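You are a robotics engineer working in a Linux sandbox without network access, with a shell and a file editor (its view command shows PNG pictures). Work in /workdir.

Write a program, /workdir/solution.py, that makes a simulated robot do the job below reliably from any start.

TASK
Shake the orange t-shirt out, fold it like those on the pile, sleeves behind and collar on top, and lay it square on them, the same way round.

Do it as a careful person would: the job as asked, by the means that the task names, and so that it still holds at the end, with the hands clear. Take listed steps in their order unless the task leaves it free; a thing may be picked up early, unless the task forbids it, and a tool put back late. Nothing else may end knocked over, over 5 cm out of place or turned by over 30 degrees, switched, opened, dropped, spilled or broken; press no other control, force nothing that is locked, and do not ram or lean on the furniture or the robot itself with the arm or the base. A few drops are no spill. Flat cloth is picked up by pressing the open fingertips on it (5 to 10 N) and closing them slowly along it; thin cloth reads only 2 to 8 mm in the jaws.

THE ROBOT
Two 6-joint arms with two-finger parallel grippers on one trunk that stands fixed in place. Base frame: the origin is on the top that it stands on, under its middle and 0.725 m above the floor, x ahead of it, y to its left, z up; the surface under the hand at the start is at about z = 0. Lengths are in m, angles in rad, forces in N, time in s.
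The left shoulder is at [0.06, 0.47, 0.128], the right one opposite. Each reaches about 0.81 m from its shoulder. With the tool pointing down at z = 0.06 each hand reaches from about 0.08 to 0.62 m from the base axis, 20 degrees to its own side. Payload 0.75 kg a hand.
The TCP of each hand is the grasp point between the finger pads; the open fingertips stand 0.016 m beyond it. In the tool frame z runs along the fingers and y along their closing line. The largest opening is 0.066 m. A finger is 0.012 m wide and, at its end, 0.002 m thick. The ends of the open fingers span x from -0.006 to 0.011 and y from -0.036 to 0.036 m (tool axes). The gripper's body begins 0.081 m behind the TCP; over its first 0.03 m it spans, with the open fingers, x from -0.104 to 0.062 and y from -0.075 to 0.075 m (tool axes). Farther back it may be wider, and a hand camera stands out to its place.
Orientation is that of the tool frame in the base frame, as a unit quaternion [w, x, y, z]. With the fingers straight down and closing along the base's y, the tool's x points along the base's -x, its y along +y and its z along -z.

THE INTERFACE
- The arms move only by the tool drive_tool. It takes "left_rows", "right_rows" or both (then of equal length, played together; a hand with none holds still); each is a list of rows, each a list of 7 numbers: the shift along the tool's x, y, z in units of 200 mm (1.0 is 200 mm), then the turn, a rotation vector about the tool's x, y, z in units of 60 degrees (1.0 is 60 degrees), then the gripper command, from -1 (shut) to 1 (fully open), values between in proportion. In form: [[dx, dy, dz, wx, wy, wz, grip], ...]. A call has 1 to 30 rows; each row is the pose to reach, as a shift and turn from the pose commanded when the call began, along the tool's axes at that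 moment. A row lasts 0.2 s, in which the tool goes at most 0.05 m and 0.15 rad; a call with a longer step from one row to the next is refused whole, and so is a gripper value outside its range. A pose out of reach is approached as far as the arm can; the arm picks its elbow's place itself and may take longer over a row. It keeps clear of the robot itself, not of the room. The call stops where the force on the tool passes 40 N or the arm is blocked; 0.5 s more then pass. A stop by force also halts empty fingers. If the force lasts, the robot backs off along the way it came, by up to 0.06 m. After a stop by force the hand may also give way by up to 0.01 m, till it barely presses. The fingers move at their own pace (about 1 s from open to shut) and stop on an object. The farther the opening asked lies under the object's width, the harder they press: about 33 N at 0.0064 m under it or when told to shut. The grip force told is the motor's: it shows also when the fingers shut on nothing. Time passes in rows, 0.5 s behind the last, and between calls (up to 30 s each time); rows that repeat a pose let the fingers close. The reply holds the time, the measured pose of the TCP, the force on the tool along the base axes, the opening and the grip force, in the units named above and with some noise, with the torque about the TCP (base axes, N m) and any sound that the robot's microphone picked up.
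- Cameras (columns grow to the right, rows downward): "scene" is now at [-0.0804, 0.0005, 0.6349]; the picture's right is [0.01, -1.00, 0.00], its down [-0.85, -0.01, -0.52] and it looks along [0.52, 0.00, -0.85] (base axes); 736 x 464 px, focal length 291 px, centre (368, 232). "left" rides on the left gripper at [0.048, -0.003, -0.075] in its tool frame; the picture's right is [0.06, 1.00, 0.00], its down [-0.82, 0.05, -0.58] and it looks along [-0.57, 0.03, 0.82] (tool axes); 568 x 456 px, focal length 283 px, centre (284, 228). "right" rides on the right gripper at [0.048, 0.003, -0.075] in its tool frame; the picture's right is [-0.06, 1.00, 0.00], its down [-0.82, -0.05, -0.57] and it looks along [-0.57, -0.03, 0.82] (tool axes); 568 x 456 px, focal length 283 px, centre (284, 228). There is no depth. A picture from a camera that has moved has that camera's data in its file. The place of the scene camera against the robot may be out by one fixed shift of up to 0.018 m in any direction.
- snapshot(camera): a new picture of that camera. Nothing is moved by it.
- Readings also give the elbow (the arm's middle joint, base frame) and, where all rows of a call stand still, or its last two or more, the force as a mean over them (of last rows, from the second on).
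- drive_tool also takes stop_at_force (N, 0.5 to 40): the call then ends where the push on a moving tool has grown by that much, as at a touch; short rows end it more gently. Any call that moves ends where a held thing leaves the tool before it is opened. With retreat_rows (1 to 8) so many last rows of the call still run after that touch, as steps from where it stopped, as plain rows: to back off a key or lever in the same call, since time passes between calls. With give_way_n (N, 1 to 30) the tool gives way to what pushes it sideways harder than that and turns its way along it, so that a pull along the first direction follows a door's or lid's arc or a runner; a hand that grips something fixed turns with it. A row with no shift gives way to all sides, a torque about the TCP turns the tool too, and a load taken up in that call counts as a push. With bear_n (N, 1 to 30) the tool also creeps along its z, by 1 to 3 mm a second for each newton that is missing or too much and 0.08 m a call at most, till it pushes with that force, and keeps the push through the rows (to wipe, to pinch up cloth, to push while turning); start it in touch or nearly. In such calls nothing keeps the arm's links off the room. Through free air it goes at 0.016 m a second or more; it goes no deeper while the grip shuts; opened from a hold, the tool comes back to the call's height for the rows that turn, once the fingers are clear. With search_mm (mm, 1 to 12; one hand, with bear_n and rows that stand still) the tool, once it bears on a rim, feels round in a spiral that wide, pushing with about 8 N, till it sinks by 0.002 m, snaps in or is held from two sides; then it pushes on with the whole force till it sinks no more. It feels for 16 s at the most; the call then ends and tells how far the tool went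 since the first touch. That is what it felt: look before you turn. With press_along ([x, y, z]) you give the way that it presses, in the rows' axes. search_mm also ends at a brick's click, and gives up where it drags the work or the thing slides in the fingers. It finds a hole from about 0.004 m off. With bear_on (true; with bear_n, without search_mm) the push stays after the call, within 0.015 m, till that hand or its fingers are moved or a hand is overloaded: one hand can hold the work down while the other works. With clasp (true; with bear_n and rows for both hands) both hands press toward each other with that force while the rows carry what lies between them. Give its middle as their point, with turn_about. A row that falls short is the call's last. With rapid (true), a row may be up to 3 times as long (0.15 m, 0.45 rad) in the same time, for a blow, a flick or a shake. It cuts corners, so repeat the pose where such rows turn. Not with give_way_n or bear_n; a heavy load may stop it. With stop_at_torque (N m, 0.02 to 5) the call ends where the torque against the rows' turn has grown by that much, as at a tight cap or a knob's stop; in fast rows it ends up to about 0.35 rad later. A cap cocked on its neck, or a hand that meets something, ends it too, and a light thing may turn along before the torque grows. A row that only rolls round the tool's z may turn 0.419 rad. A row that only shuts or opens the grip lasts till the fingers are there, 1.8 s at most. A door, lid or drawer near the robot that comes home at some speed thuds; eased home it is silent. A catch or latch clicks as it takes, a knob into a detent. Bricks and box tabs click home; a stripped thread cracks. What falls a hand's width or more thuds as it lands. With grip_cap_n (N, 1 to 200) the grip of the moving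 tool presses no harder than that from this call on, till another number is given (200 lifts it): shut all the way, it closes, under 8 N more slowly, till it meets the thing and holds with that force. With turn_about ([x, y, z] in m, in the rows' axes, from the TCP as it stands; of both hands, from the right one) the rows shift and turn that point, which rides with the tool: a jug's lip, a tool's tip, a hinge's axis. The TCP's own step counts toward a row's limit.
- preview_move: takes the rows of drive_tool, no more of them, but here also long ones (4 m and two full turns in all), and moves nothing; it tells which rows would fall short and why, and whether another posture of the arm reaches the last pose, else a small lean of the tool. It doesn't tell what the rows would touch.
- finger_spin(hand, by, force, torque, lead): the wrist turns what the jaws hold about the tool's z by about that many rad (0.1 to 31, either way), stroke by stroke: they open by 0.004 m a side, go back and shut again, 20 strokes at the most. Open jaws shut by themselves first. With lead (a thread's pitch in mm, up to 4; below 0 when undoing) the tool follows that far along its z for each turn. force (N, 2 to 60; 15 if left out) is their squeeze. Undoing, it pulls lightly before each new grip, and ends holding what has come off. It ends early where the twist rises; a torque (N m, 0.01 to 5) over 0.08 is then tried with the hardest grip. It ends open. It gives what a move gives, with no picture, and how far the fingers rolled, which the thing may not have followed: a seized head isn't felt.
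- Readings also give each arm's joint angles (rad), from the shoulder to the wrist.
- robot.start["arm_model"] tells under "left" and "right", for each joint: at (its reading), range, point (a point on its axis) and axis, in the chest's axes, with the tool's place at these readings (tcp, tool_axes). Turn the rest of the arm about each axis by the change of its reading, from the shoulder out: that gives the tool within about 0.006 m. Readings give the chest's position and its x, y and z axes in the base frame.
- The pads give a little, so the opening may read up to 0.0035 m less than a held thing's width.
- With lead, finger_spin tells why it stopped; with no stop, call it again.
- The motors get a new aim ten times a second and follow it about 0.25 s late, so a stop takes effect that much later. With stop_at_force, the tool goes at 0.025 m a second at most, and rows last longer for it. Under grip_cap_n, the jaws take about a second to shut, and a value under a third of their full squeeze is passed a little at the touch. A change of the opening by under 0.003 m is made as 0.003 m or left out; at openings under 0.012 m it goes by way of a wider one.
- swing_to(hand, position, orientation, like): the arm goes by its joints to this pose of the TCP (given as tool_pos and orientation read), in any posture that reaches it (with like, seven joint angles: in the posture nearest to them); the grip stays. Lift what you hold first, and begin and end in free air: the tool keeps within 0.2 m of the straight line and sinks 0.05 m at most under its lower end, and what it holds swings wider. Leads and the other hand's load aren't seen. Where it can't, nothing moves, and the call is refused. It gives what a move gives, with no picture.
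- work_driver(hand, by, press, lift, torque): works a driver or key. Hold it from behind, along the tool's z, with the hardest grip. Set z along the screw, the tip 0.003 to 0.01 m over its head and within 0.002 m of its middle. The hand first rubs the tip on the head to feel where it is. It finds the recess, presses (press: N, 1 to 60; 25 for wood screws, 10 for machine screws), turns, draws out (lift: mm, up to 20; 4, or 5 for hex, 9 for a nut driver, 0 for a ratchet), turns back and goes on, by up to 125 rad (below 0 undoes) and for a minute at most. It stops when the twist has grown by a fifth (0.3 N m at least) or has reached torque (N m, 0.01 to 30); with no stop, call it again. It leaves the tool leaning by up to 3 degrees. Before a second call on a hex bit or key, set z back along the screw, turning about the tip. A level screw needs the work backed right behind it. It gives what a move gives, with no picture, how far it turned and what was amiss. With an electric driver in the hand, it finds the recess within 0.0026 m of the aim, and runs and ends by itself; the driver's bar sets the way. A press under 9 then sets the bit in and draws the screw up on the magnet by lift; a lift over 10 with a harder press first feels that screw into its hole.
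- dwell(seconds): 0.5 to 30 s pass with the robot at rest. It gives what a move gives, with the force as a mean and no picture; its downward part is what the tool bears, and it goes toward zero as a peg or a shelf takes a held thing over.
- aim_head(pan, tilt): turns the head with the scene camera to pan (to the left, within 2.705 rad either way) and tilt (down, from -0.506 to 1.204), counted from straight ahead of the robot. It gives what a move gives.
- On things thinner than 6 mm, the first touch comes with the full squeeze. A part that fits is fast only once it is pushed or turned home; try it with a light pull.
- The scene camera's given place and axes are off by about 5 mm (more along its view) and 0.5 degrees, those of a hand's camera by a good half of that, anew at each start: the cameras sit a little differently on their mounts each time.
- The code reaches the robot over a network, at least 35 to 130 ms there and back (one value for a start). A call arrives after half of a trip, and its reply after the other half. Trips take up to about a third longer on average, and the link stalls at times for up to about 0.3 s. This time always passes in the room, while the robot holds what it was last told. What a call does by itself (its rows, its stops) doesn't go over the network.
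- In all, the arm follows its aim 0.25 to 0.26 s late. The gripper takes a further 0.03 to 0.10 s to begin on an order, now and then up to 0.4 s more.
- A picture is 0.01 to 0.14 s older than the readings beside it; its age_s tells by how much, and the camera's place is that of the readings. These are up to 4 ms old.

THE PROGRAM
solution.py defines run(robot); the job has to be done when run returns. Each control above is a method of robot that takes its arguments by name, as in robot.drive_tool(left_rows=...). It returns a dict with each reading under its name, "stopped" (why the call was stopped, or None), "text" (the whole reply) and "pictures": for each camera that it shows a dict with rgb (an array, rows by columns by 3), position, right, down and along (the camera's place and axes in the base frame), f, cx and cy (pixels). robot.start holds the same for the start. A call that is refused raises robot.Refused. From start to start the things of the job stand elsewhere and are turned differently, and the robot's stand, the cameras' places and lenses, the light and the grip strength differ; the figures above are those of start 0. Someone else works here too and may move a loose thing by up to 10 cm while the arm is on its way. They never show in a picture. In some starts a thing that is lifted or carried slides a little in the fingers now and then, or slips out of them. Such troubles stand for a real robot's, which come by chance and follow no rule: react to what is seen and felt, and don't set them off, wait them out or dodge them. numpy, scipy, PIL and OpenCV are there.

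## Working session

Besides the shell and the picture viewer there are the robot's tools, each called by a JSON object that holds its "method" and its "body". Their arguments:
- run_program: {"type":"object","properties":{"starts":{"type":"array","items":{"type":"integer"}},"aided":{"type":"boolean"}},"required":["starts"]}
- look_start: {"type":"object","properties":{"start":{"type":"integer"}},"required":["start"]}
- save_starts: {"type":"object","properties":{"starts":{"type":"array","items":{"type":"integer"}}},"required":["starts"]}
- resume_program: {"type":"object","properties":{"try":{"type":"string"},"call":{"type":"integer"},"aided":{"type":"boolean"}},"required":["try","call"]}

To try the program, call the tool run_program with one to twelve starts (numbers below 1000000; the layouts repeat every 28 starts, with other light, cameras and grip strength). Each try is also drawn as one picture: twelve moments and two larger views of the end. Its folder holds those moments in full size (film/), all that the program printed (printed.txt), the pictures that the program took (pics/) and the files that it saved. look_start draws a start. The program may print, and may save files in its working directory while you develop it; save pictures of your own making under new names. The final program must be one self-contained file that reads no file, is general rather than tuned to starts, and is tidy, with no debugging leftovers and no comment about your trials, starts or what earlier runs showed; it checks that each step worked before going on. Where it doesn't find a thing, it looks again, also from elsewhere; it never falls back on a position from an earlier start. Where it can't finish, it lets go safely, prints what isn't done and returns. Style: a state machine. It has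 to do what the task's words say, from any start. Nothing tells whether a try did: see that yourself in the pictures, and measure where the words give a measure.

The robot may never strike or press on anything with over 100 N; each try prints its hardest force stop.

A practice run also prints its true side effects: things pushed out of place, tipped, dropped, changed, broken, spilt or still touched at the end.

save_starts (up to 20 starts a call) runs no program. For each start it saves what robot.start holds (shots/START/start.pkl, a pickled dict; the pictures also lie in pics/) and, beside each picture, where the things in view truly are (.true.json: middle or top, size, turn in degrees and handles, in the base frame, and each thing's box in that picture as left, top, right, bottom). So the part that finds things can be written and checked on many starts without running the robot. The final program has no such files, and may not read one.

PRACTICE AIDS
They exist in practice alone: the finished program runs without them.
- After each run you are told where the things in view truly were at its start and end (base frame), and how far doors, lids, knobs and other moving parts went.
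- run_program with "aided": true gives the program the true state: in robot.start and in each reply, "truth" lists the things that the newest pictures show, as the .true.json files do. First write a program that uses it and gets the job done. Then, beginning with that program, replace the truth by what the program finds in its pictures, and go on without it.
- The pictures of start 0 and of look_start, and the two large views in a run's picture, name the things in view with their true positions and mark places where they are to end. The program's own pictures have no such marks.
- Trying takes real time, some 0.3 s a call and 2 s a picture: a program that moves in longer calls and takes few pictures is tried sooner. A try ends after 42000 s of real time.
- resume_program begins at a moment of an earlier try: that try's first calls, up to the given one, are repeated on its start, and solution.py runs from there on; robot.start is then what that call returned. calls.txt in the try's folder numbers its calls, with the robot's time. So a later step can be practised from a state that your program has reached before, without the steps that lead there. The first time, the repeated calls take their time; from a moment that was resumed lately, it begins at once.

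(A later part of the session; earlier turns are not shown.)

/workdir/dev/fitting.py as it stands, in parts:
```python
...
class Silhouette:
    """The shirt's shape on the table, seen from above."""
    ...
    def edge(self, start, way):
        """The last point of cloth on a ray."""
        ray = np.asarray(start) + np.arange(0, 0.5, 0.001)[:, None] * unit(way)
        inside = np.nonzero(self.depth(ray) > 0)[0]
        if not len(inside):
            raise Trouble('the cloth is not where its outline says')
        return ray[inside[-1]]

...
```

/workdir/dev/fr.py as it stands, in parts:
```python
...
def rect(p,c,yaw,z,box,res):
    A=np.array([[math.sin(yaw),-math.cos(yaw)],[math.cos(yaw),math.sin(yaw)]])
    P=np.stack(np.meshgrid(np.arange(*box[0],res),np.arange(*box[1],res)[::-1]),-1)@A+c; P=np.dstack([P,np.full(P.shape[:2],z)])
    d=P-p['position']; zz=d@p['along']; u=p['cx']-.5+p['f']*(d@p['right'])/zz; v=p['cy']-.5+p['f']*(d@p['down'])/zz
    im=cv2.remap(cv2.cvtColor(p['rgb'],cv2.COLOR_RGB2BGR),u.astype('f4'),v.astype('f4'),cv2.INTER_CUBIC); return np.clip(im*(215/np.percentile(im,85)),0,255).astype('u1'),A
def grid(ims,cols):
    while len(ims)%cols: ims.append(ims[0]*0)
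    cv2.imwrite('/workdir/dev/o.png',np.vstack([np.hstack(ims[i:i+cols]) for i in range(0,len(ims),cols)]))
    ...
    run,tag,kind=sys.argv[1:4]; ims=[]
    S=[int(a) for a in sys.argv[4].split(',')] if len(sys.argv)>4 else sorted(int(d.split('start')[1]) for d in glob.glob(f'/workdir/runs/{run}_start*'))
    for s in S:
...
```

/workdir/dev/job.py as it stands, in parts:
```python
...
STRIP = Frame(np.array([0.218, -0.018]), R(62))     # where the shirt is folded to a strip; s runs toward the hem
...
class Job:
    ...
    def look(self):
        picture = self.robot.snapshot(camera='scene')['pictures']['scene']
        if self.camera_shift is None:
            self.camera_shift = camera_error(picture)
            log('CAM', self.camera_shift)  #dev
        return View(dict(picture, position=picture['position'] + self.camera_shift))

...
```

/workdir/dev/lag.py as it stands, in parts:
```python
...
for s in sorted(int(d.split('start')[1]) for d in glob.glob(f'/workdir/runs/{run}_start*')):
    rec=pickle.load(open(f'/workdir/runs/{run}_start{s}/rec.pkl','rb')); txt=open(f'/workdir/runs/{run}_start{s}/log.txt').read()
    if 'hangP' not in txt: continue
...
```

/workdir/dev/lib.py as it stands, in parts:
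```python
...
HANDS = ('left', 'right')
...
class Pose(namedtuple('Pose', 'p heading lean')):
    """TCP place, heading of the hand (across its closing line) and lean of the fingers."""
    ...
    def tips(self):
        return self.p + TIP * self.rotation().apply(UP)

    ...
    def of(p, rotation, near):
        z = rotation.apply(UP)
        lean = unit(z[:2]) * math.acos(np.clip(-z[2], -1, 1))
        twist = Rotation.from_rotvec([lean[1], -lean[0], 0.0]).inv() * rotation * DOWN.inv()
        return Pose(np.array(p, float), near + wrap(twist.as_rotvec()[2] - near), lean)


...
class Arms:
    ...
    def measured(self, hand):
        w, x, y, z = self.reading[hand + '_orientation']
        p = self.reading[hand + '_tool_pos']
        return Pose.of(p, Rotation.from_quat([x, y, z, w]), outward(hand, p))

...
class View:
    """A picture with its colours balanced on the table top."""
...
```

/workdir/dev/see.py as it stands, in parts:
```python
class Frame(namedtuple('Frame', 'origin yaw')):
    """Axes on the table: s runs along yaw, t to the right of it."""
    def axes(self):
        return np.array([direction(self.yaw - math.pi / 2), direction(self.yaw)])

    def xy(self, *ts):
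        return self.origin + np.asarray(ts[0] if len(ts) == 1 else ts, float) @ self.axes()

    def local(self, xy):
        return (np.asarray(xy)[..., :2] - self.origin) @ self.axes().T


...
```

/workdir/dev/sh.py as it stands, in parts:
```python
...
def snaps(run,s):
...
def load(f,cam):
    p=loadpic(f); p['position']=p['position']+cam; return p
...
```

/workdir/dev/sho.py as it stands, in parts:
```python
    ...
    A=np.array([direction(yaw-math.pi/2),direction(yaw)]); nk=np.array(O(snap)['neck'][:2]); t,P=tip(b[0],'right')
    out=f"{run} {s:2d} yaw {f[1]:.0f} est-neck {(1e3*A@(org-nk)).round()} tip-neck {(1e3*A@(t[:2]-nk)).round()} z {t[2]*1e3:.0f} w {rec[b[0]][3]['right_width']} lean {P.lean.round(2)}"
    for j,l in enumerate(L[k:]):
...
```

View /workdir/dev/o1.png

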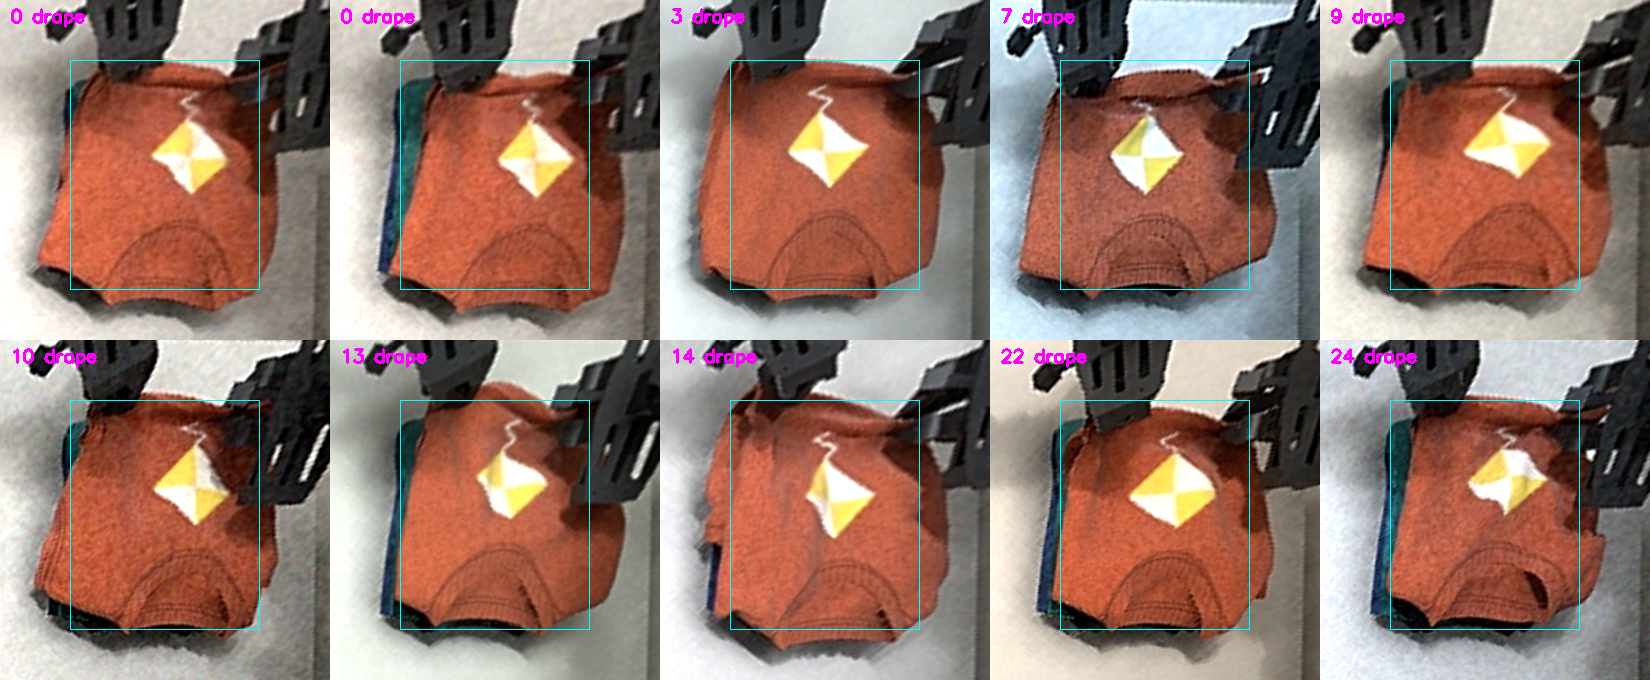

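View /workdir/dev/o2.png

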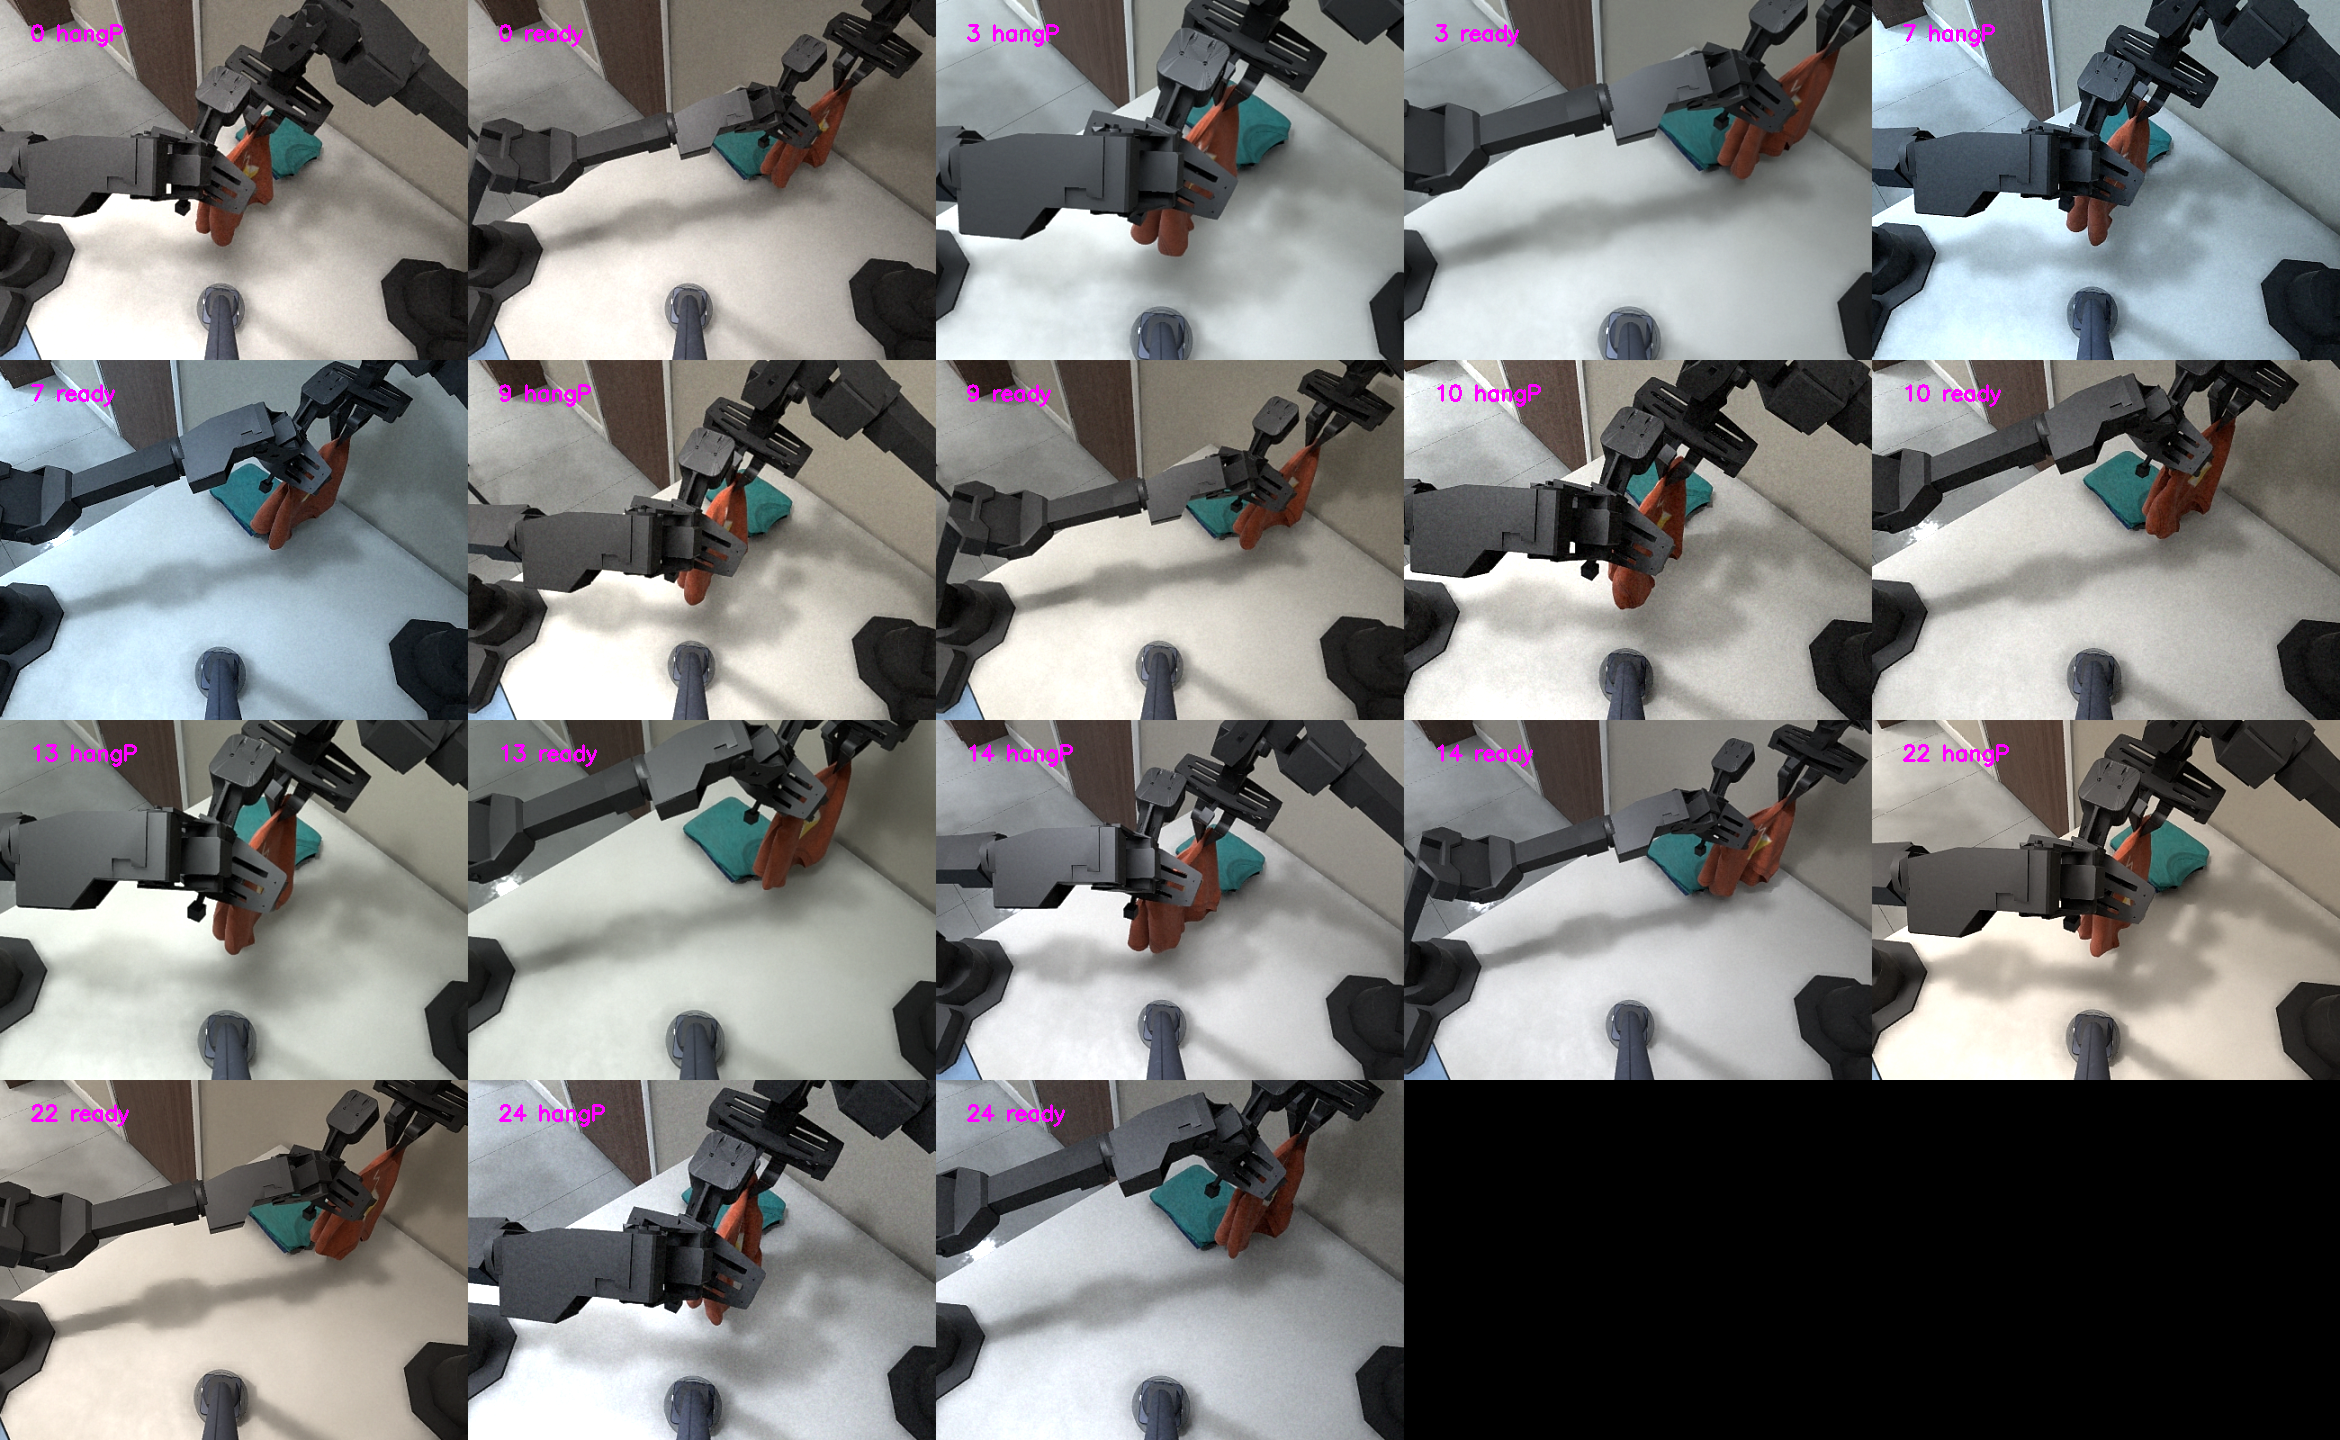

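```bash
cd /workdir/runs; for r in $(ls | cut -c1-3 | sort -u); do d=$(ls -d ${r}_* | head -1); echo "== $r $(ls -d ${r}_* | wc -l) $(date -r $d/solution.py +%d.%H:%M)"; awk '/def (take_strip|fold_half|drape|carry|lay_on|place|take_packet|fold_|take_mid|lift|put)/{print; getline; print}' $d/solution.py | cut -c1-170; done; ls ../dev
```

```text
== 002 1 
== 004 1 31.02:55
== 005 4 31.03:06
== 006 12 31.03:16
== 007 4 31.03:43
== 008 12 31.03:52
== 009 12 31.04:55
== 010 12 31.04:59
== 011 1 31.06:33
== 012 1 31.06:36
== 013 12 31.06:54
== 014 12 31.14:39
    def fold_sides(self):
        """Held along one fold line, the shirt is laid there and back, which puts both sides under it."""
    def fold_onto_pile(self):
        """Lifts the strip at its middle, so that it hangs in two, and drapes it over the pile."""
== 015 12 31.16:19
    def fold_sides(self):
        """Held along one fold line, the shirt is laid there and back, which puts both sides under it."""
    def fold_onto_pile(self):
        """Lifts the strip at its middle, so that it hangs in two, and drapes it over the pile."""
== 016 12 31.18:26
    def fold_sides(self):
        """Held along one fold line, the shirt is laid there and back, which puts both sides under it."""
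    def fold_in_half(self):
        """Takes the strip at its middle and draws it over its own hem, which turns the lower half under."""
    def lay_on_pile(self):
        """Takes all layers at both shoulders, lets the fold hang and drapes the shirt over the pile."""
== 017 12 31.20:09
    def fold_sides(self):
        """Held along one fold line, the shirt is laid there and back, which puts both sides under it."""
    def fold_in_half(self):
        """Takes the strip at its middle and draws it on over its own hem."""
    def take_packet(self):
        """Takes shoulders and hem together, and lifts them a little to see that no layer stays behind."""
    def lay_on_pile(self):
        """Lets the fold hang and drapes the shirt over the pile, from its far end to its near one."""
== 018 12 31.22:24
    def fold_sides(self):
        """Held along one fold line, the shirt is laid there and back, which puts both sides under it."""
    def take_strip(self):
        """Pinches the strip at its middle, through both of the sides that lie under it."""
    def drape(self):
        """Draws the two hanging halves over the pile, from its near end to its far one."""
== 019 12 01.00:45
    def fold_sides(self):
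        """Held along one fold line, the shirt is laid there and back, which puts both sides and sleeves under it."""
    def take_strip(self):
        """Pinches the strip at its middle, through both of the sides that lie under it."""
    def drape(self):
        """Draws the two hanging halves over the pile, from its near end to its far one, the collar's half on top."""
== 020 12 01.02:57
    def fold_sides(self):
        """Held along one fold line, the shirt is laid there and back, which puts both sides and sleeves under it."""
    def take_strip(self):
        """Pinches the strip at its middle, through both of the sides that lie under it."""
    def drape(self):
        """Draws the two hanging halves over the pile, from its near end to its far one, the collar's half on top."""
base0.py
build.sh
carve.py
cs
div.py
dry.py
e1.py
e2.py
e3.py
e4.py
e5.py
e6.py
e7.py
endm.py
fake.py
fitting.py
fitting_013.py
fitting_018.py
fitting_019.py
fr.py
hang.py
harness.py
ids.py
job.py
job_015.py
job_016.py
job_017.py
job_018.py
job_019.py
kin.py
lag.py
lib.py
lib_013.py
lib_015.py
lib_016.py
lib_018.py
lib_019.py
m1.py
m2.py
m3.py
m4.py
m5.py
m6.py
mont.py
o.png
o1.png
o2.png
ov.py
see.py
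see_018.py
see_019.py
sh.py
sheet.py
sheet0.png
sheet1.png
sho.py
syn.py
t1.py
t10.py
t2.py
t3.py
t4.py
t5.py
t6.py
t7.py
t8.py
t9.py
util.py
variants.pydate: 002_start1/solution.py: No such file or directory
awk: fatal: cannot open file `002_start1/solution.py' for reading: No such file or directory
```

```bash
cd /workdir/runs; for d in 018_start* 019_start*; do echo "== $d $(grep VARIANT $d/log.txt | cut -c8-)"; grep -E 'STRIP|THIN|PACKET|TROUBLE' $d/log.txt | cut -c1-170; done; cd ../dev;  RES=0.001 COLS=6 python3 fr.py 019 last pile; cp o.png o1.png;  RES=0.001 COLS=6 python3 fr.py 018 last pile; cp o.png o2.png; python3 -c "
import cv2,numpy as np
cv2.imwrite('o.png',np.vstack([cv2.imread('o1.png'),cv2.imread('o2.png')]))"
```

```text
== 018_start12  {'troubles': 0, 'turnz': 0.192, 'inset': 0.04, 'leans': (0.65, 0.0), 'open': 0.056, 'mid': 0.0, 'again': 0, 'lean3': -0.25, 'free': 0.02, 'wipe': 0.025}
STRIP [ 0.22  -0.023] 64.801 [0.178 0.181 0.183 0.184 0.183 0.183 0.183 0.18  0.176] 0.435 0.002
PACKET [ 0.001 -0.11 ] 2.498 [0.222 0.23  0.234 0.23  0.224 0.186 0.184 0.189 0.188] 0.227 0.012 [0.0062, 0.0061]
== 018_start13  {'troubles': 0, 'turnz': 0.196, 'inset': 0.046, 'leans': (0.65, 0.0), 'open': 0.056, 'mid': 0.0, 'again': 1, 'lean3': -0.25, 'free': 0.02, 'wipe': 0.025}
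TROUBLE no shoulder lies flat
== 018_start14  {'troubles': 0, 'turnz': 0.192, 'inset': 0.052, 'leans': (0.65, 0.0), 'open': 0.05, 'mid': 0.0, 'again': 1, 'lean3': -0.25, 'free': 0.02, 'wipe': 0.04}
STRIP [ 0.227 -0.023] 65.45 [0.187 0.192 0.194 0.188 0.186 0.186 0.187 0.189 0.191] 0.43 0.009
THIN ['right']
PACKET [ 0.015 -0.115] 3.35 [0.192 0.212 0.223 0.222 0.224 0.225 0.22  0.219 0.224] 0.255 0.005 [0.005, 0.0056]
PACKET [-0.003 -0.117] -0.646 [0.207 0.221 0.228 0.223 0.225 0.224 0.224 0.22  0.214] 0.259 0.006 [0.005, 0.0053]
== 018_start15  {'troubles': 0, 'turnz': 0.196, 'inset': 0.04, 'leans': (0.65, 0.0), 'open': 0.05, 'mid': 0.0, 'again': 0, 'lean3': -0.45, 'free': 0.02, 'wipe': 0.04}
STRIP [ 0.225 -0.029] 65.005 [0.185 0.188 0.188 0.19  0.19  0.19  0.191 0.19  0.188] 0.439 0.002
PACKET [ 0.017 -0.1  ] 4.319 [0.226 0.235 0.239 0.24  0.234 0.23  0.225 0.204 0.204] 0.228 0.005 [0.0062, 0.0065]
== 018_start16  {'troubles': 0, 'turnz': 0.192, 'inset': 0.046, 'leans': (0.62, 0.03), 'open': 0.056, 'mid': 0.0, 'again': 0, 'lean3': -0.45, 'free': 0.03, 'wipe': 0.025}
STRIP [ 0.221 -0.028] 64.024 [0.194 0.195 0.194 0.194 0.192 0.19  0.188 0.186 0.185] 0.437 0.003
PACKET [ 0.019 -0.107] 6.552 [0.203 0.209 0.216 0.217 0.223 0.22  0.22  0.199 0.204] 0.225 0.006 [0.0067, 0.0072]
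== 018_start17  {'troubles': 0, 'turnz': 0.196, 'inset': 0.052, 'leans': (0.62, 0.03), 'open': 0.056, 'mid': 0.0, 'again': 1, 'lean3': -0.45, 'free': 0.03, 'wipe': 0.025}
STRIP [ 0.214 -0.033] 65.998 [0.181 0.183 0.184 0.185 0.185 0.181 0.179 0.175 0.17 ] 0.436 0.006
PACKET [ 0.026 -0.108] 8.727 [0.213 0.211 0.217 0.218 0.215 0.213 0.213 0.177 0.184] 0.238 0.007 [0.0065, 0.0079]
PACKET [ 0.008 -0.116] 1.939 [0.236 0.245 0.24  0.234 0.224 0.216 0.211 0.187 0.191] 0.26 0.015 [0.0061, 0.0079]
== 018_start18  {'troubles': 0, 'turnz': 0.192, 'inset': 0.04, 'leans': (0.62, 0.03), 'open': 0.05, 'mid': -0.005, 'again': 1, 'lean3': -0.25, 'free': 0.03, 'wipe': 0.04}
TROUBLE the left hand holds nothing
== 018_start19  {'troubles': 0, 'turnz': 0.196, 'inset': 0.046, 'leans': (0.62, 0.03), 'open': 0.05, 'mid': -0.005, 'again': 0, 'lean3': -0.25, 'free': 0.03, 'wipe': 0.04}
STRIP [ 0.222 -0.029] 63.273 [0.201 0.201 0.198 0.197 0.197 0.195 0.194 0.193 0.191] 0.432 0.008
PACKET [-0.002 -0.103] 3.085 [0.225 0.237 0.233 0.227 0.222 0.179 0.175 0.178 0.182] 0.229 0.012 [0.0063, 0.0066]
== 018_start20  {'troubles': 0, 'turnz': 0.192, 'inset': 0.052, 'leans': (0.52, 0.18), 'open': 0.056, 'mid': -0.005, 'again': 0, 'lean3': -0.25, 'free': 0.02, 'wipe': 0.025}
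STRIP [ 0.218 -0.018] 63.031 [0.147 0.165 0.148 0.151 0.154 0.162 0.168 0.173 0.181] 0.423 0.017
PACKET [-0.009 -0.108] -3.261 [0.195 0.209 0.208 0.202 0.194 0.187 0.177 0.159 0.161] 0.229 0.011 [0.0058, 0.0054]
== 018_start21  {'troubles': 0, 'turnz': 0.196, 'inset': 0.04, 'leans': (0.52, 0.18), 'open': 0.056, 'mid': -0.005, 'again': 1, 'lean3': -0.45, 'free': 0.02, 'wipe': 0.025}
STRIP [ 0.216 -0.029] 62.089 [0.182 0.184 0.184 0.185 0.185 0.185 0.183 0.183 0.183] 0.434 0.003
PACKET [ 0.032 -0.096] 12.634 [0.202 0.218 0.221 0.218 0.216 0.211 0.164 0.167 0.17 ] 0.238 0.009 [0.0063, 0.0051]
PACKET [ 0.008 -0.108] 5.906 [0.223 0.225 0.223 0.219 0.214 0.169 0.175 0.172 0.176] 0.237 0.009 [0.0063, 0.005]
== 018_start22  {'troubles': 0, 'turnz': 0.192, 'inset': 0.046, 'leans': (0.52, 0.18), 'open': 0.05, 'mid': -0.005, 'again': 1, 'lean3': -0.45, 'free': 0.02, 'wipe': 0.04}
STRIP [ 0.219 -0.036] 65.158 [0.182 0.186 0.184 0.183 0.183 0.182 0.182 0.181 0.18 ] 0.438 0.002
PACKET [ 0.009 -0.117] 0.206 [0.216 0.228 0.231 0.229 0.223 0.208 0.199 0.182 0.186] 0.231 0.012 [0.0063, 0.0063]
PACKET [-0.002 -0.11 ] -1.322 [0.231 0.232 0.24  0.235 0.22  0.214 0.202 0.18  0.176] 0.249 0.014 [0.0063, 0.0053]
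== 018_start23  {'troubles': 0, 'turnz': 0.196, 'inset': 0.052, 'leans': (0.52, 0.18), 'open': 0.05, 'mid': -0.005, 'again': 0, 'lean3': -0.45, 'free': 0.02, 'wipe': 0.04}
STRIP [ 0.23  -0.025] 64.063 [0.207 0.204 0.196 0.192 0.187 0.185 0.186 0.187 0.185] 0.431 0.018
THIN ['right']
PACKET [ 0.009 -0.095] -0.323 [0.223 0.238 0.238 0.233 0.231 0.227 0.219 0.179 0.18 ] 0.234 0.008 [0.0053, 0.0067]
== 019_start0  {'limit': 100, 'leans': (0.62, 0.03), 'over': (0.7, -0.05), 'inset': 0.04, 'taut': 0.004, 'mid': 0.002, 'lean3': -0.45}
STRIP [ 0.206 -0.025] 60.205 [0.173 0.172 0.172 0.173 0.175 0.175 0.172 0.171 0.17 ] 0.434 0.002 neck 0.019 creases 0.8
PACKET [-0.11   0.112 -0.117  0.115] w 0.222 neck 0.027 pile 0.193 0.218
PACKET [-0.108  0.114 -0.113  0.126] w 0.222 neck 0.033 pile 0.193 0.218
== 019_start1  {'limit': 100, 'leans': (0.78, -0.13), 'over': (0.8, -0.05), 'inset': 0.043, 'taut': 0.004, 'mid': 0.002, 'lean3': -0.45}
STRIP [ 0.223 -0.034] 64.865 [0.177 0.178 0.178 0.18  0.179 0.18  0.178 0.179 0.18 ] 0.435 0.002 neck 0.002 creases 0.28
TROUBLE no room for the hand
== 019_start10  {'limit': 100, 'leans': (0.62, 0.03), 'over': (0.7, -0.05), 'inset': 0.043, 'taut': 0.01, 'mid': 0.002, 'lean3': -0.15}
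TROUBLE the collar does not lie flat
== 019_start11  {'limit': 100, 'leans': (0.78, -0.13), 'over': (0.8, -0.05), 'inset': 0.046, 'taut': 0.01, 'mid': 0.002, 'lean3': -0.15}
TROUBLE the left hand holds nothing
STRIP [ 0.223 -0.035] 65.527 [0.175 0.177 0.177 0.18  0.18  0.179 0.17  0.165 0.159] 0.421 0.006 neck -0.006 creases 2.64
TROUBLE no room for the hand
== 019_start2  {'limit': 100, 'leans': (0.62, 0.03), 'over': (0.7, -0.05), 'inset': 0.046, 'taut': 0.01, 'mid': 0.002, 'lean3': -0.45}
STRIP [ 0.217 -0.025] 63.541 [0.176 0.178 0.177 0.18  0.18  0.179 0.179 0.178 0.179] 0.435 0.002 neck 0.013 creases 0.24
PACKET [-0.097  0.109 -0.104  0.109] w 0.206 neck 0.051 pile 0.193 0.215
PACKET [-0.102  0.097 -0.109  0.103] w 0.199 neck 0.03 pile 0.193 0.215
PACKET [-0.102  0.097 -0.109  0.114] w 0.199 neck 0.028 pile 0.193 0.215
== 019_start3  {'limit': 100, 'leans': (0.78, -0.13), 'over': (0.8, -0.05), 'inset': 0.04, 'taut': 0.01, 'mid': 0.002, 'lean3': -0.45}
STRIP [ 0.221 -0.031] 64.508 [0.176 0.178 0.176 0.178 0.174 0.172 0.17  0.169 0.169] 0.434 0.002 neck -0.003 creases 0.64
PACKET [-0.101  0.101 -0.11   0.108] w 0.202 neck 0.021 pile 0.194 0.218
PACKET [-0.095  0.101 -0.103  0.119] w 0.197 neck 0.025 pile 0.194 0.218
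== 019_start4  {'limit': 100, 'leans': (0.62, 0.03), 'over': (0.7, -0.05), 'inset': 0.043, 'taut': 0.004, 'mid': 0.006, 'lean3': -0.45}
TROUBLE the collar does not lie flat
== 019_start5  {'limit': 100, 'leans': (0.78, -0.13), 'over': (0.8, -0.05), 'inset': 0.046, 'taut': 0.004, 'mid': 0.006, 'lean3': -0.45}
STRIP [ 0.215 -0.03 ] 63.502 [0.177 0.18  0.177 0.177 0.177 0.177 0.175 0.174 0.17 ] 0.433 0.002 neck 0.012 creases 0.16
PACKET [-0.105  0.102 -0.104  0.102] w 0.207 neck 0.011 pile 0.19 0.216
PACKET [-0.094  0.109 -0.091  0.118] w 0.203 neck 0.022 pile 0.19 0.216
== 019_start6  {'limit': 100, 'leans': (0.62, 0.03), 'over': (0.7, -0.05), 'inset': 0.04, 'taut': 0.01, 'mid': 0.006, 'lean3': -0.15}
STRIP [ 0.22 -0.04] 65.973 [0.172 0.174 0.174 0.175 0.175 0.176 0.176 0.175 0.173] 0.432 0.001 neck 0.002 creases 1.32
PACKET [-0.093  0.103 -0.11   0.105] w 0.197 neck 0.011 pile 0.192 0.216
PACKET [-0.089  0.105 -0.105  0.12 ] w 0.194 neck 0.018 pile 0.192 0.216
== 019_start7  {'limit': 100, 'leans': (0.78, -0.13), 'over': (0.8, -0.05), 'inset': 0.043, 'taut': 0.01, 'mid': 0.006, 'lean3': -0.15}
STRIP [ 0.219 -0.017] 61.211 [0.165 0.163 0.101 0.185 0.167 0.17  0.173 0.174 0.176] 0.435 0.01 neck -0.009 creases 3.0
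TROUBLE the sides are not folded in
== 019_start8  {'limit': 100, 'leans': (0.62, 0.03), 'over': (0.7, -0.05), 'inset': 0.046, 'taut': 0.004, 'mid': 0.002, 'lean3': -0.15}
STRIP [ 0.217 -0.026] 62.471 [0.171 0.17  0.169 0.169 0.171 0.172 0.174 0.172 0.173] 0.429 0.009 neck 0.009 creases 0.64
THIN ['left']
PACKET [-0.082  0.112 -0.113  0.107] w 0.194 neck 0.034 pile 0.193 0.216
PACKET [-0.079  0.112 -0.11   0.12 ] w 0.191 neck 0.037 pile 0.193 0.216
== 019_start9  {'limit': 100, 'leans': (0.78, -0.13), 'over': (0.8, -0.05), 'inset': 0.04, 'taut': 0.004, 'mid': 0.002, 'lean3': -0.15}
STRIP [ 0.218 -0.034] 63.07 [0.185 0.182 0.18  0.178 0.177 0.176 0.175 0.174 0.174] 0.43 0.009 neck -0.009 creases 0.08
PACKET [-0.091  0.12  -0.105  0.103] w 0.211 neck 0.024 pile 0.196 0.216
PACKET [-0.114  0.097 -0.11   0.101] w 0.211 neck 0.002 pile 0.196 0.216
PACKET [-0.114  0.093 -0.108  0.112] w 0.206 neck 0.002 pile 0.196 0.216
```

View /workdir/dev/o.png

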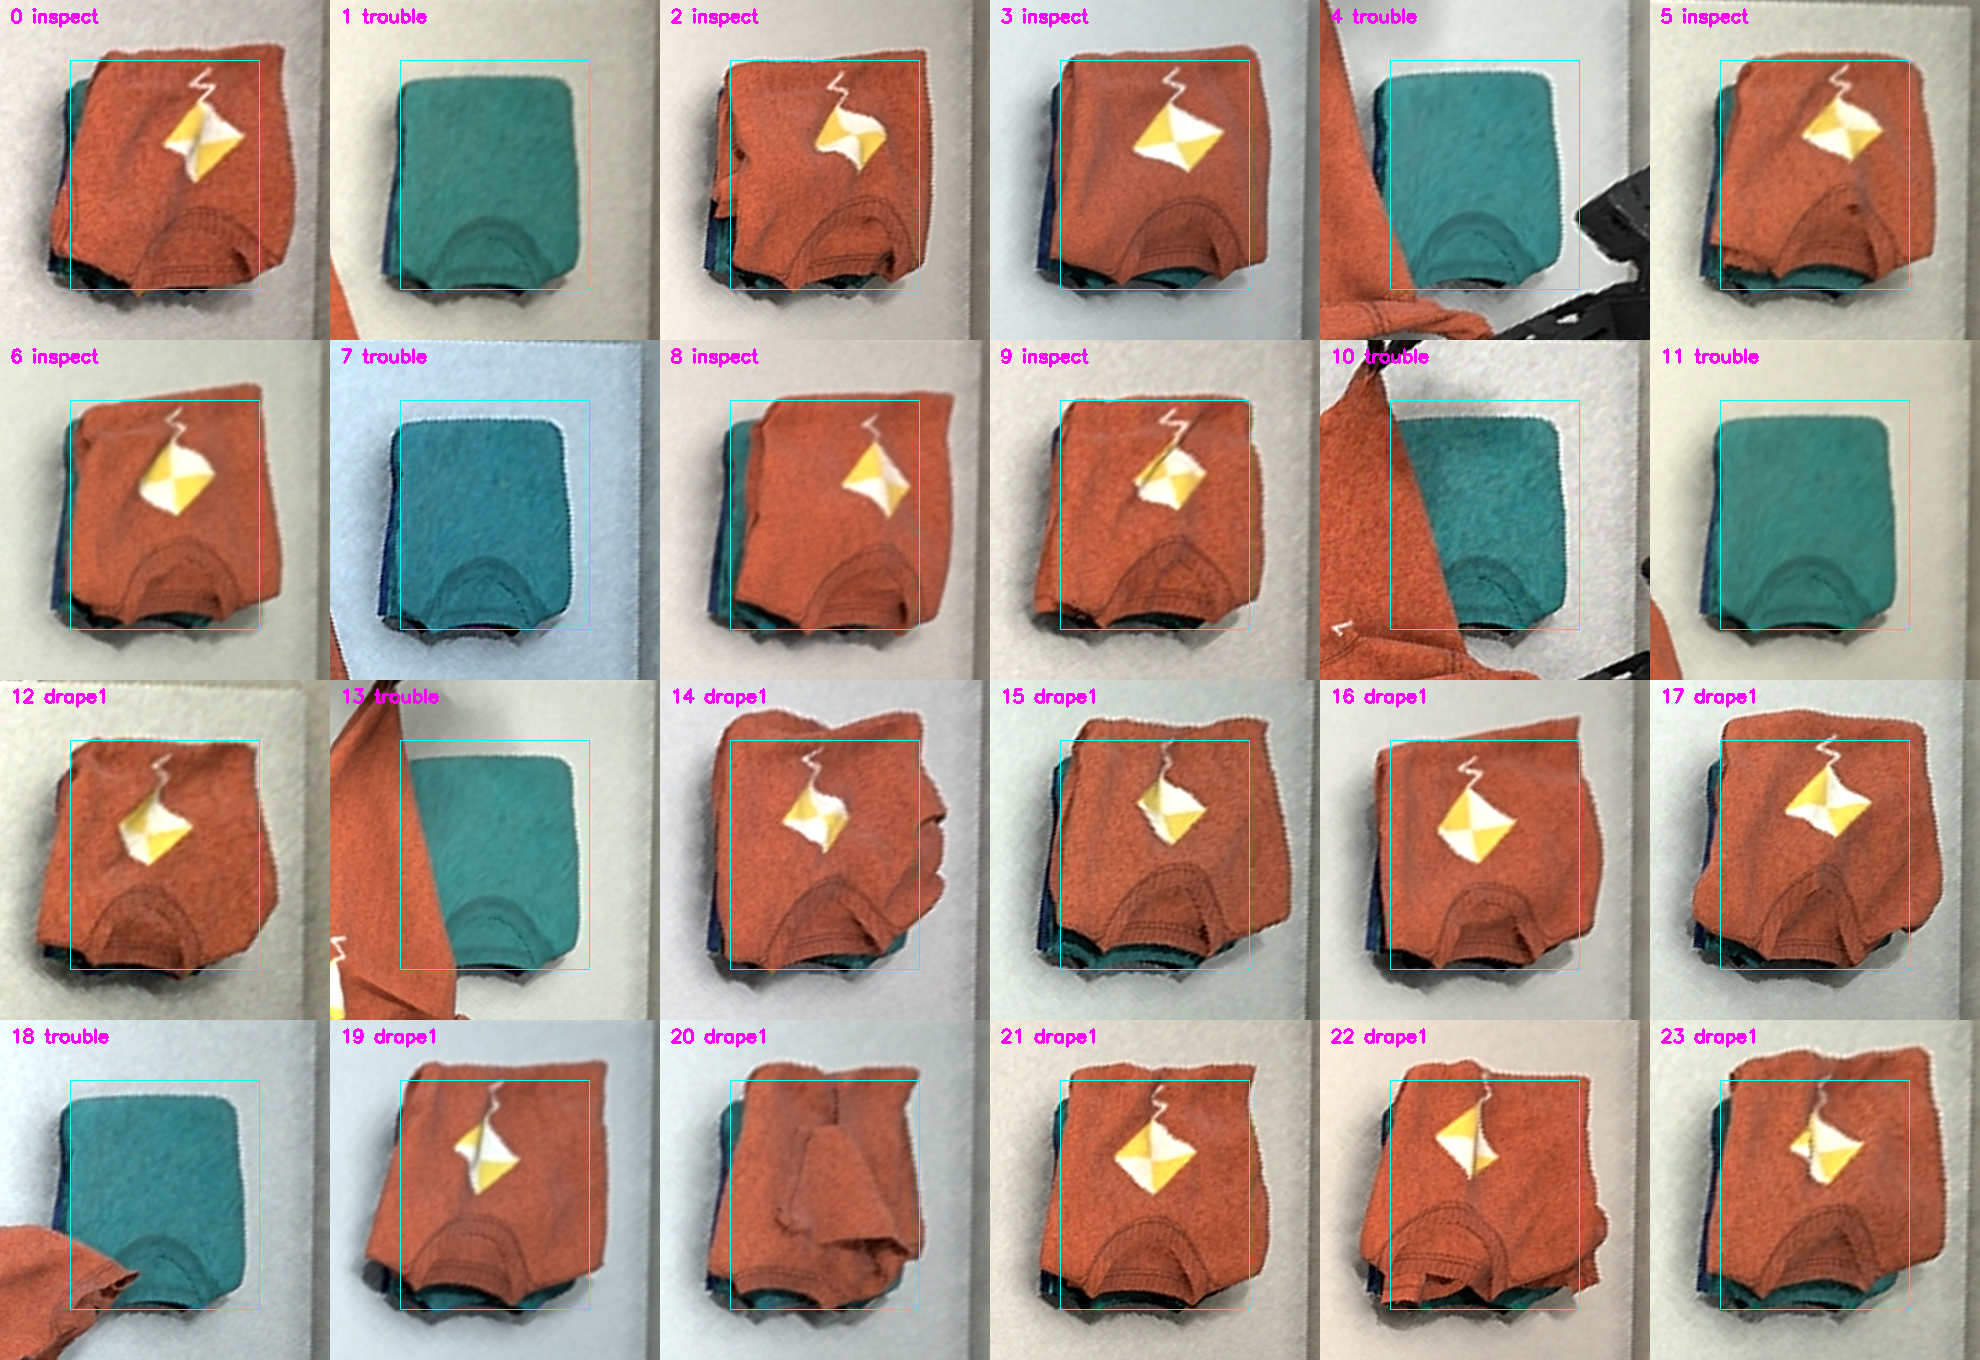

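```bash
cd /workdir/dev; cat > rel.py <<'E'
"""rel.py runs: the strip's edges while held and after release"""
from fr import *
exec(open('lib.py').read()); exec(open('see.py').read()); exec(open('fitting.py').read())
R=math.radians; STRIP=Frame(np.array([0.218,-0.018]),R(62)); ims=[]
for run in sys.argv[1:]:
  for s in sorted(int(d.split('start')[1]) for d in glob.glob(f'/workdir/runs/{run}_start*')):
    L,cam=snaps(run,s); rec=pickle.load(open(f'/workdir/runs/{run}_start{s}/rec.pkl','rb')); last={}; P=[]
    for r in rec:
        last.update(r[3])
        if r[0]=='snapshot' and r[1]['camera']=='scene': P.append(dict(last))
    for i,l in enumerate(L):
        if l[0]!='take_strip': continue
        out=f'{run} {s:2d}'
        for k in (i-1,i):
            p=load(L[k][1],cam); sh=Silhouette(View(p),(0.004,0.012))
            e=np.array([[STRIP.local(sh.edge(STRIP.xy(0,ss),kk*STRIP.axes()[0]))[0] for ss in (-0.06,0.02,0.1)] for kk in(-1,1)])
            out+=f'  L{(1e3*e[0]).round()} R{(1e3*e[1]).round()}'
            if k==i-1:
                for h in HANDS:
                    q=P[k]; T=Pose.of(q[h+'_tool_pos'],Rotation.from_quat(np.roll(q[h+'_orientation'],-1)),0).tips(); out+=f' {h[0]}{(1e3*np.append(STRIP.local(T),T[2])).round()} w{q[h+"_width"]*1e3:.1f}'
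            if run==sys.argv[1] and len(ims)<16:
                im,A=rect(p,STRIP.origin,STRIP.yaw,.008,((-.13,.11),(-.26,.25)),.0011); cv2.putText(im,f'{s}',(10,22),0,.6,(255,0,255),2); ims.append(im)
        print(out)
grid(ims,8)
E
python3 rel.py 020 019
```

```text
020  0  L[-88. -85. -82.] R[75. 79. 83.] l[-78. 181.  15.] w3.0 r[ -69. -185.   19.] w3.2  L[-91. -90. -88.] R[76. 80. 84.]
020  3  L[-67. -72. -75.] R[101.  96.  91.] l[-78. 177.  18.] w3.3 r[ -70. -181.   18.] w4.2  L[-82. -88. -91.] R[102.  98.  91.]
020  4  L[-80. -81. -82.] R[87. 86. 90.] l[-78. 179.  19.] w3.7 r[ -72. -185.   12.] w3.2  L[-87. -93. -96.] R[91. 90. 89.]
020  7  L[-68. -73. -75.] R[103.  99.  95.] l[-79. 180.  14.] w3.4 r[ -69. -184.   16.] w3.4  L[-79. -83. -87.] R[103. 100.  95.]
020  9  L[-76. -77. -79.] R[94. 92. 85.] l[-79. 183.  14.] w2.1 r[ -73. -183.   16.] w3.6  L[-82. -86. -87.] R[94. 93. 87.]
020 10  L[-94. -90. -85.] R[81. 81. 89.] l[-77. 180.  16.] w3.1 r[ -70. -183.   16.] w3.5  L[-97. -98. -94.] R[82. 84. 90.]
020 13  L[-81. -78. -75.] R[94. 95. 97.] l[-75. 183.  14.] w3.6 r[ -72. -184.   19.] w3.1  L[-81. -79. -79.] R[94. 96. 98.]
020 14  L[-65. -68. -72.] R[96. 90. 86.] l[-79. 173.  19.] w3.0 r[ -73. -179.   18.] w3.0  L[-80. -85. -89.] R[99. 94. 89.]
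020 14  L[-63. -68. -70.] R[110. 105.  99.] l[-80. 179.  16.] w2.6 r[ -70. -183.   19.] w2.6  L[-73. -77. -83.] R[111. 105.  99.]
020 22  L[-67. -71. -73.] R[99. 95. 94.] l[-77. 180.  16.] w2.3 r[ -71. -186.   16.] w2.3  L[-74. -77. -81.] R[100.  94.  95.]
020 24  L[-80. -85. -85.] R[87. 84. 83.] l[-79. 180.  16.] w3.0 r[ -72. -185.   19.] w3.7  L[-80. -85. -87.] R[88. 86. 84.]
019  0  L[-92. -89. -84.] R[77. 79. 81.] l[-78. 182.  16.] w3.9 r[ -69. -186.   15.] w3.5  L[-94. -94. -90.] R[77. 81. 81.]
019  1  L[-66. -70. -72.] R[103.  97.  93.] l[-77. 178.  17.] w3.1 r[ -70. -186.   15.] w3.3  L[-75. -80. -83.] R[103. 100.  95.]
019  2  L[-78. -78. -77.] R[91. 90. 88.] l[-78. 183.  16.] w2.9 r[ -70. -185.   16.] w3.1  L[-84. -88. -91.] R[93. 92. 89.]
019  3  L[-70. -74. -76.] R[99. 92. 88.] l[-77. 183.  16.] w3.5 r[ -72. -184.   16.] w4.0  L[-78. -81. -81.] R[99. 92. 89.]
019  5  L[-80. -81. -80.] R[93. 88. 85.] l[-76. 181.  18.] w3.0 r[ -72. -185.   16.] w3.0  L[-85. -85. -87.] R[93. 91. 87.]
019  6  L[-67. -72. -76.] R[101.  96.  90.] l[-79. 181.  16.] w2.9 r[ -70. -186.   14.] w2.1  L[-73. -78. -84.] R[101.  97.  92.]
019  7  L[-87. -74. -76.] R[91. 89. 88.] l[-77. 179.  15.] w3.6 r[ -71. -182.   17.] w3.1  L[-86. -78. -84.] R[91. 90. 89.]
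019  8  L[-76. -78. -78.] R[88. 87. 86.] l[-78. 181.  16.] w3.0 r[ -73. -184.   16.] w3.6  L[-79. -85. -85.] R[90. 88. 89.]
019  9  L[-77. -81. -81.] R[98. 95. 92.] l[-76. 182.  16.] w2.7 r[ -74. -182.   18.] w3.3  L[-80. -81. -82.] R[98. 96. 92.]
019 11  L[-66. -69. -70.] R[103. 102.  91.] l[-78. 181.  13.] w2.4 r[ -70. -184.   17.] w3.0  L[-74. -75. -78.] R[105. 104.  89.]
```

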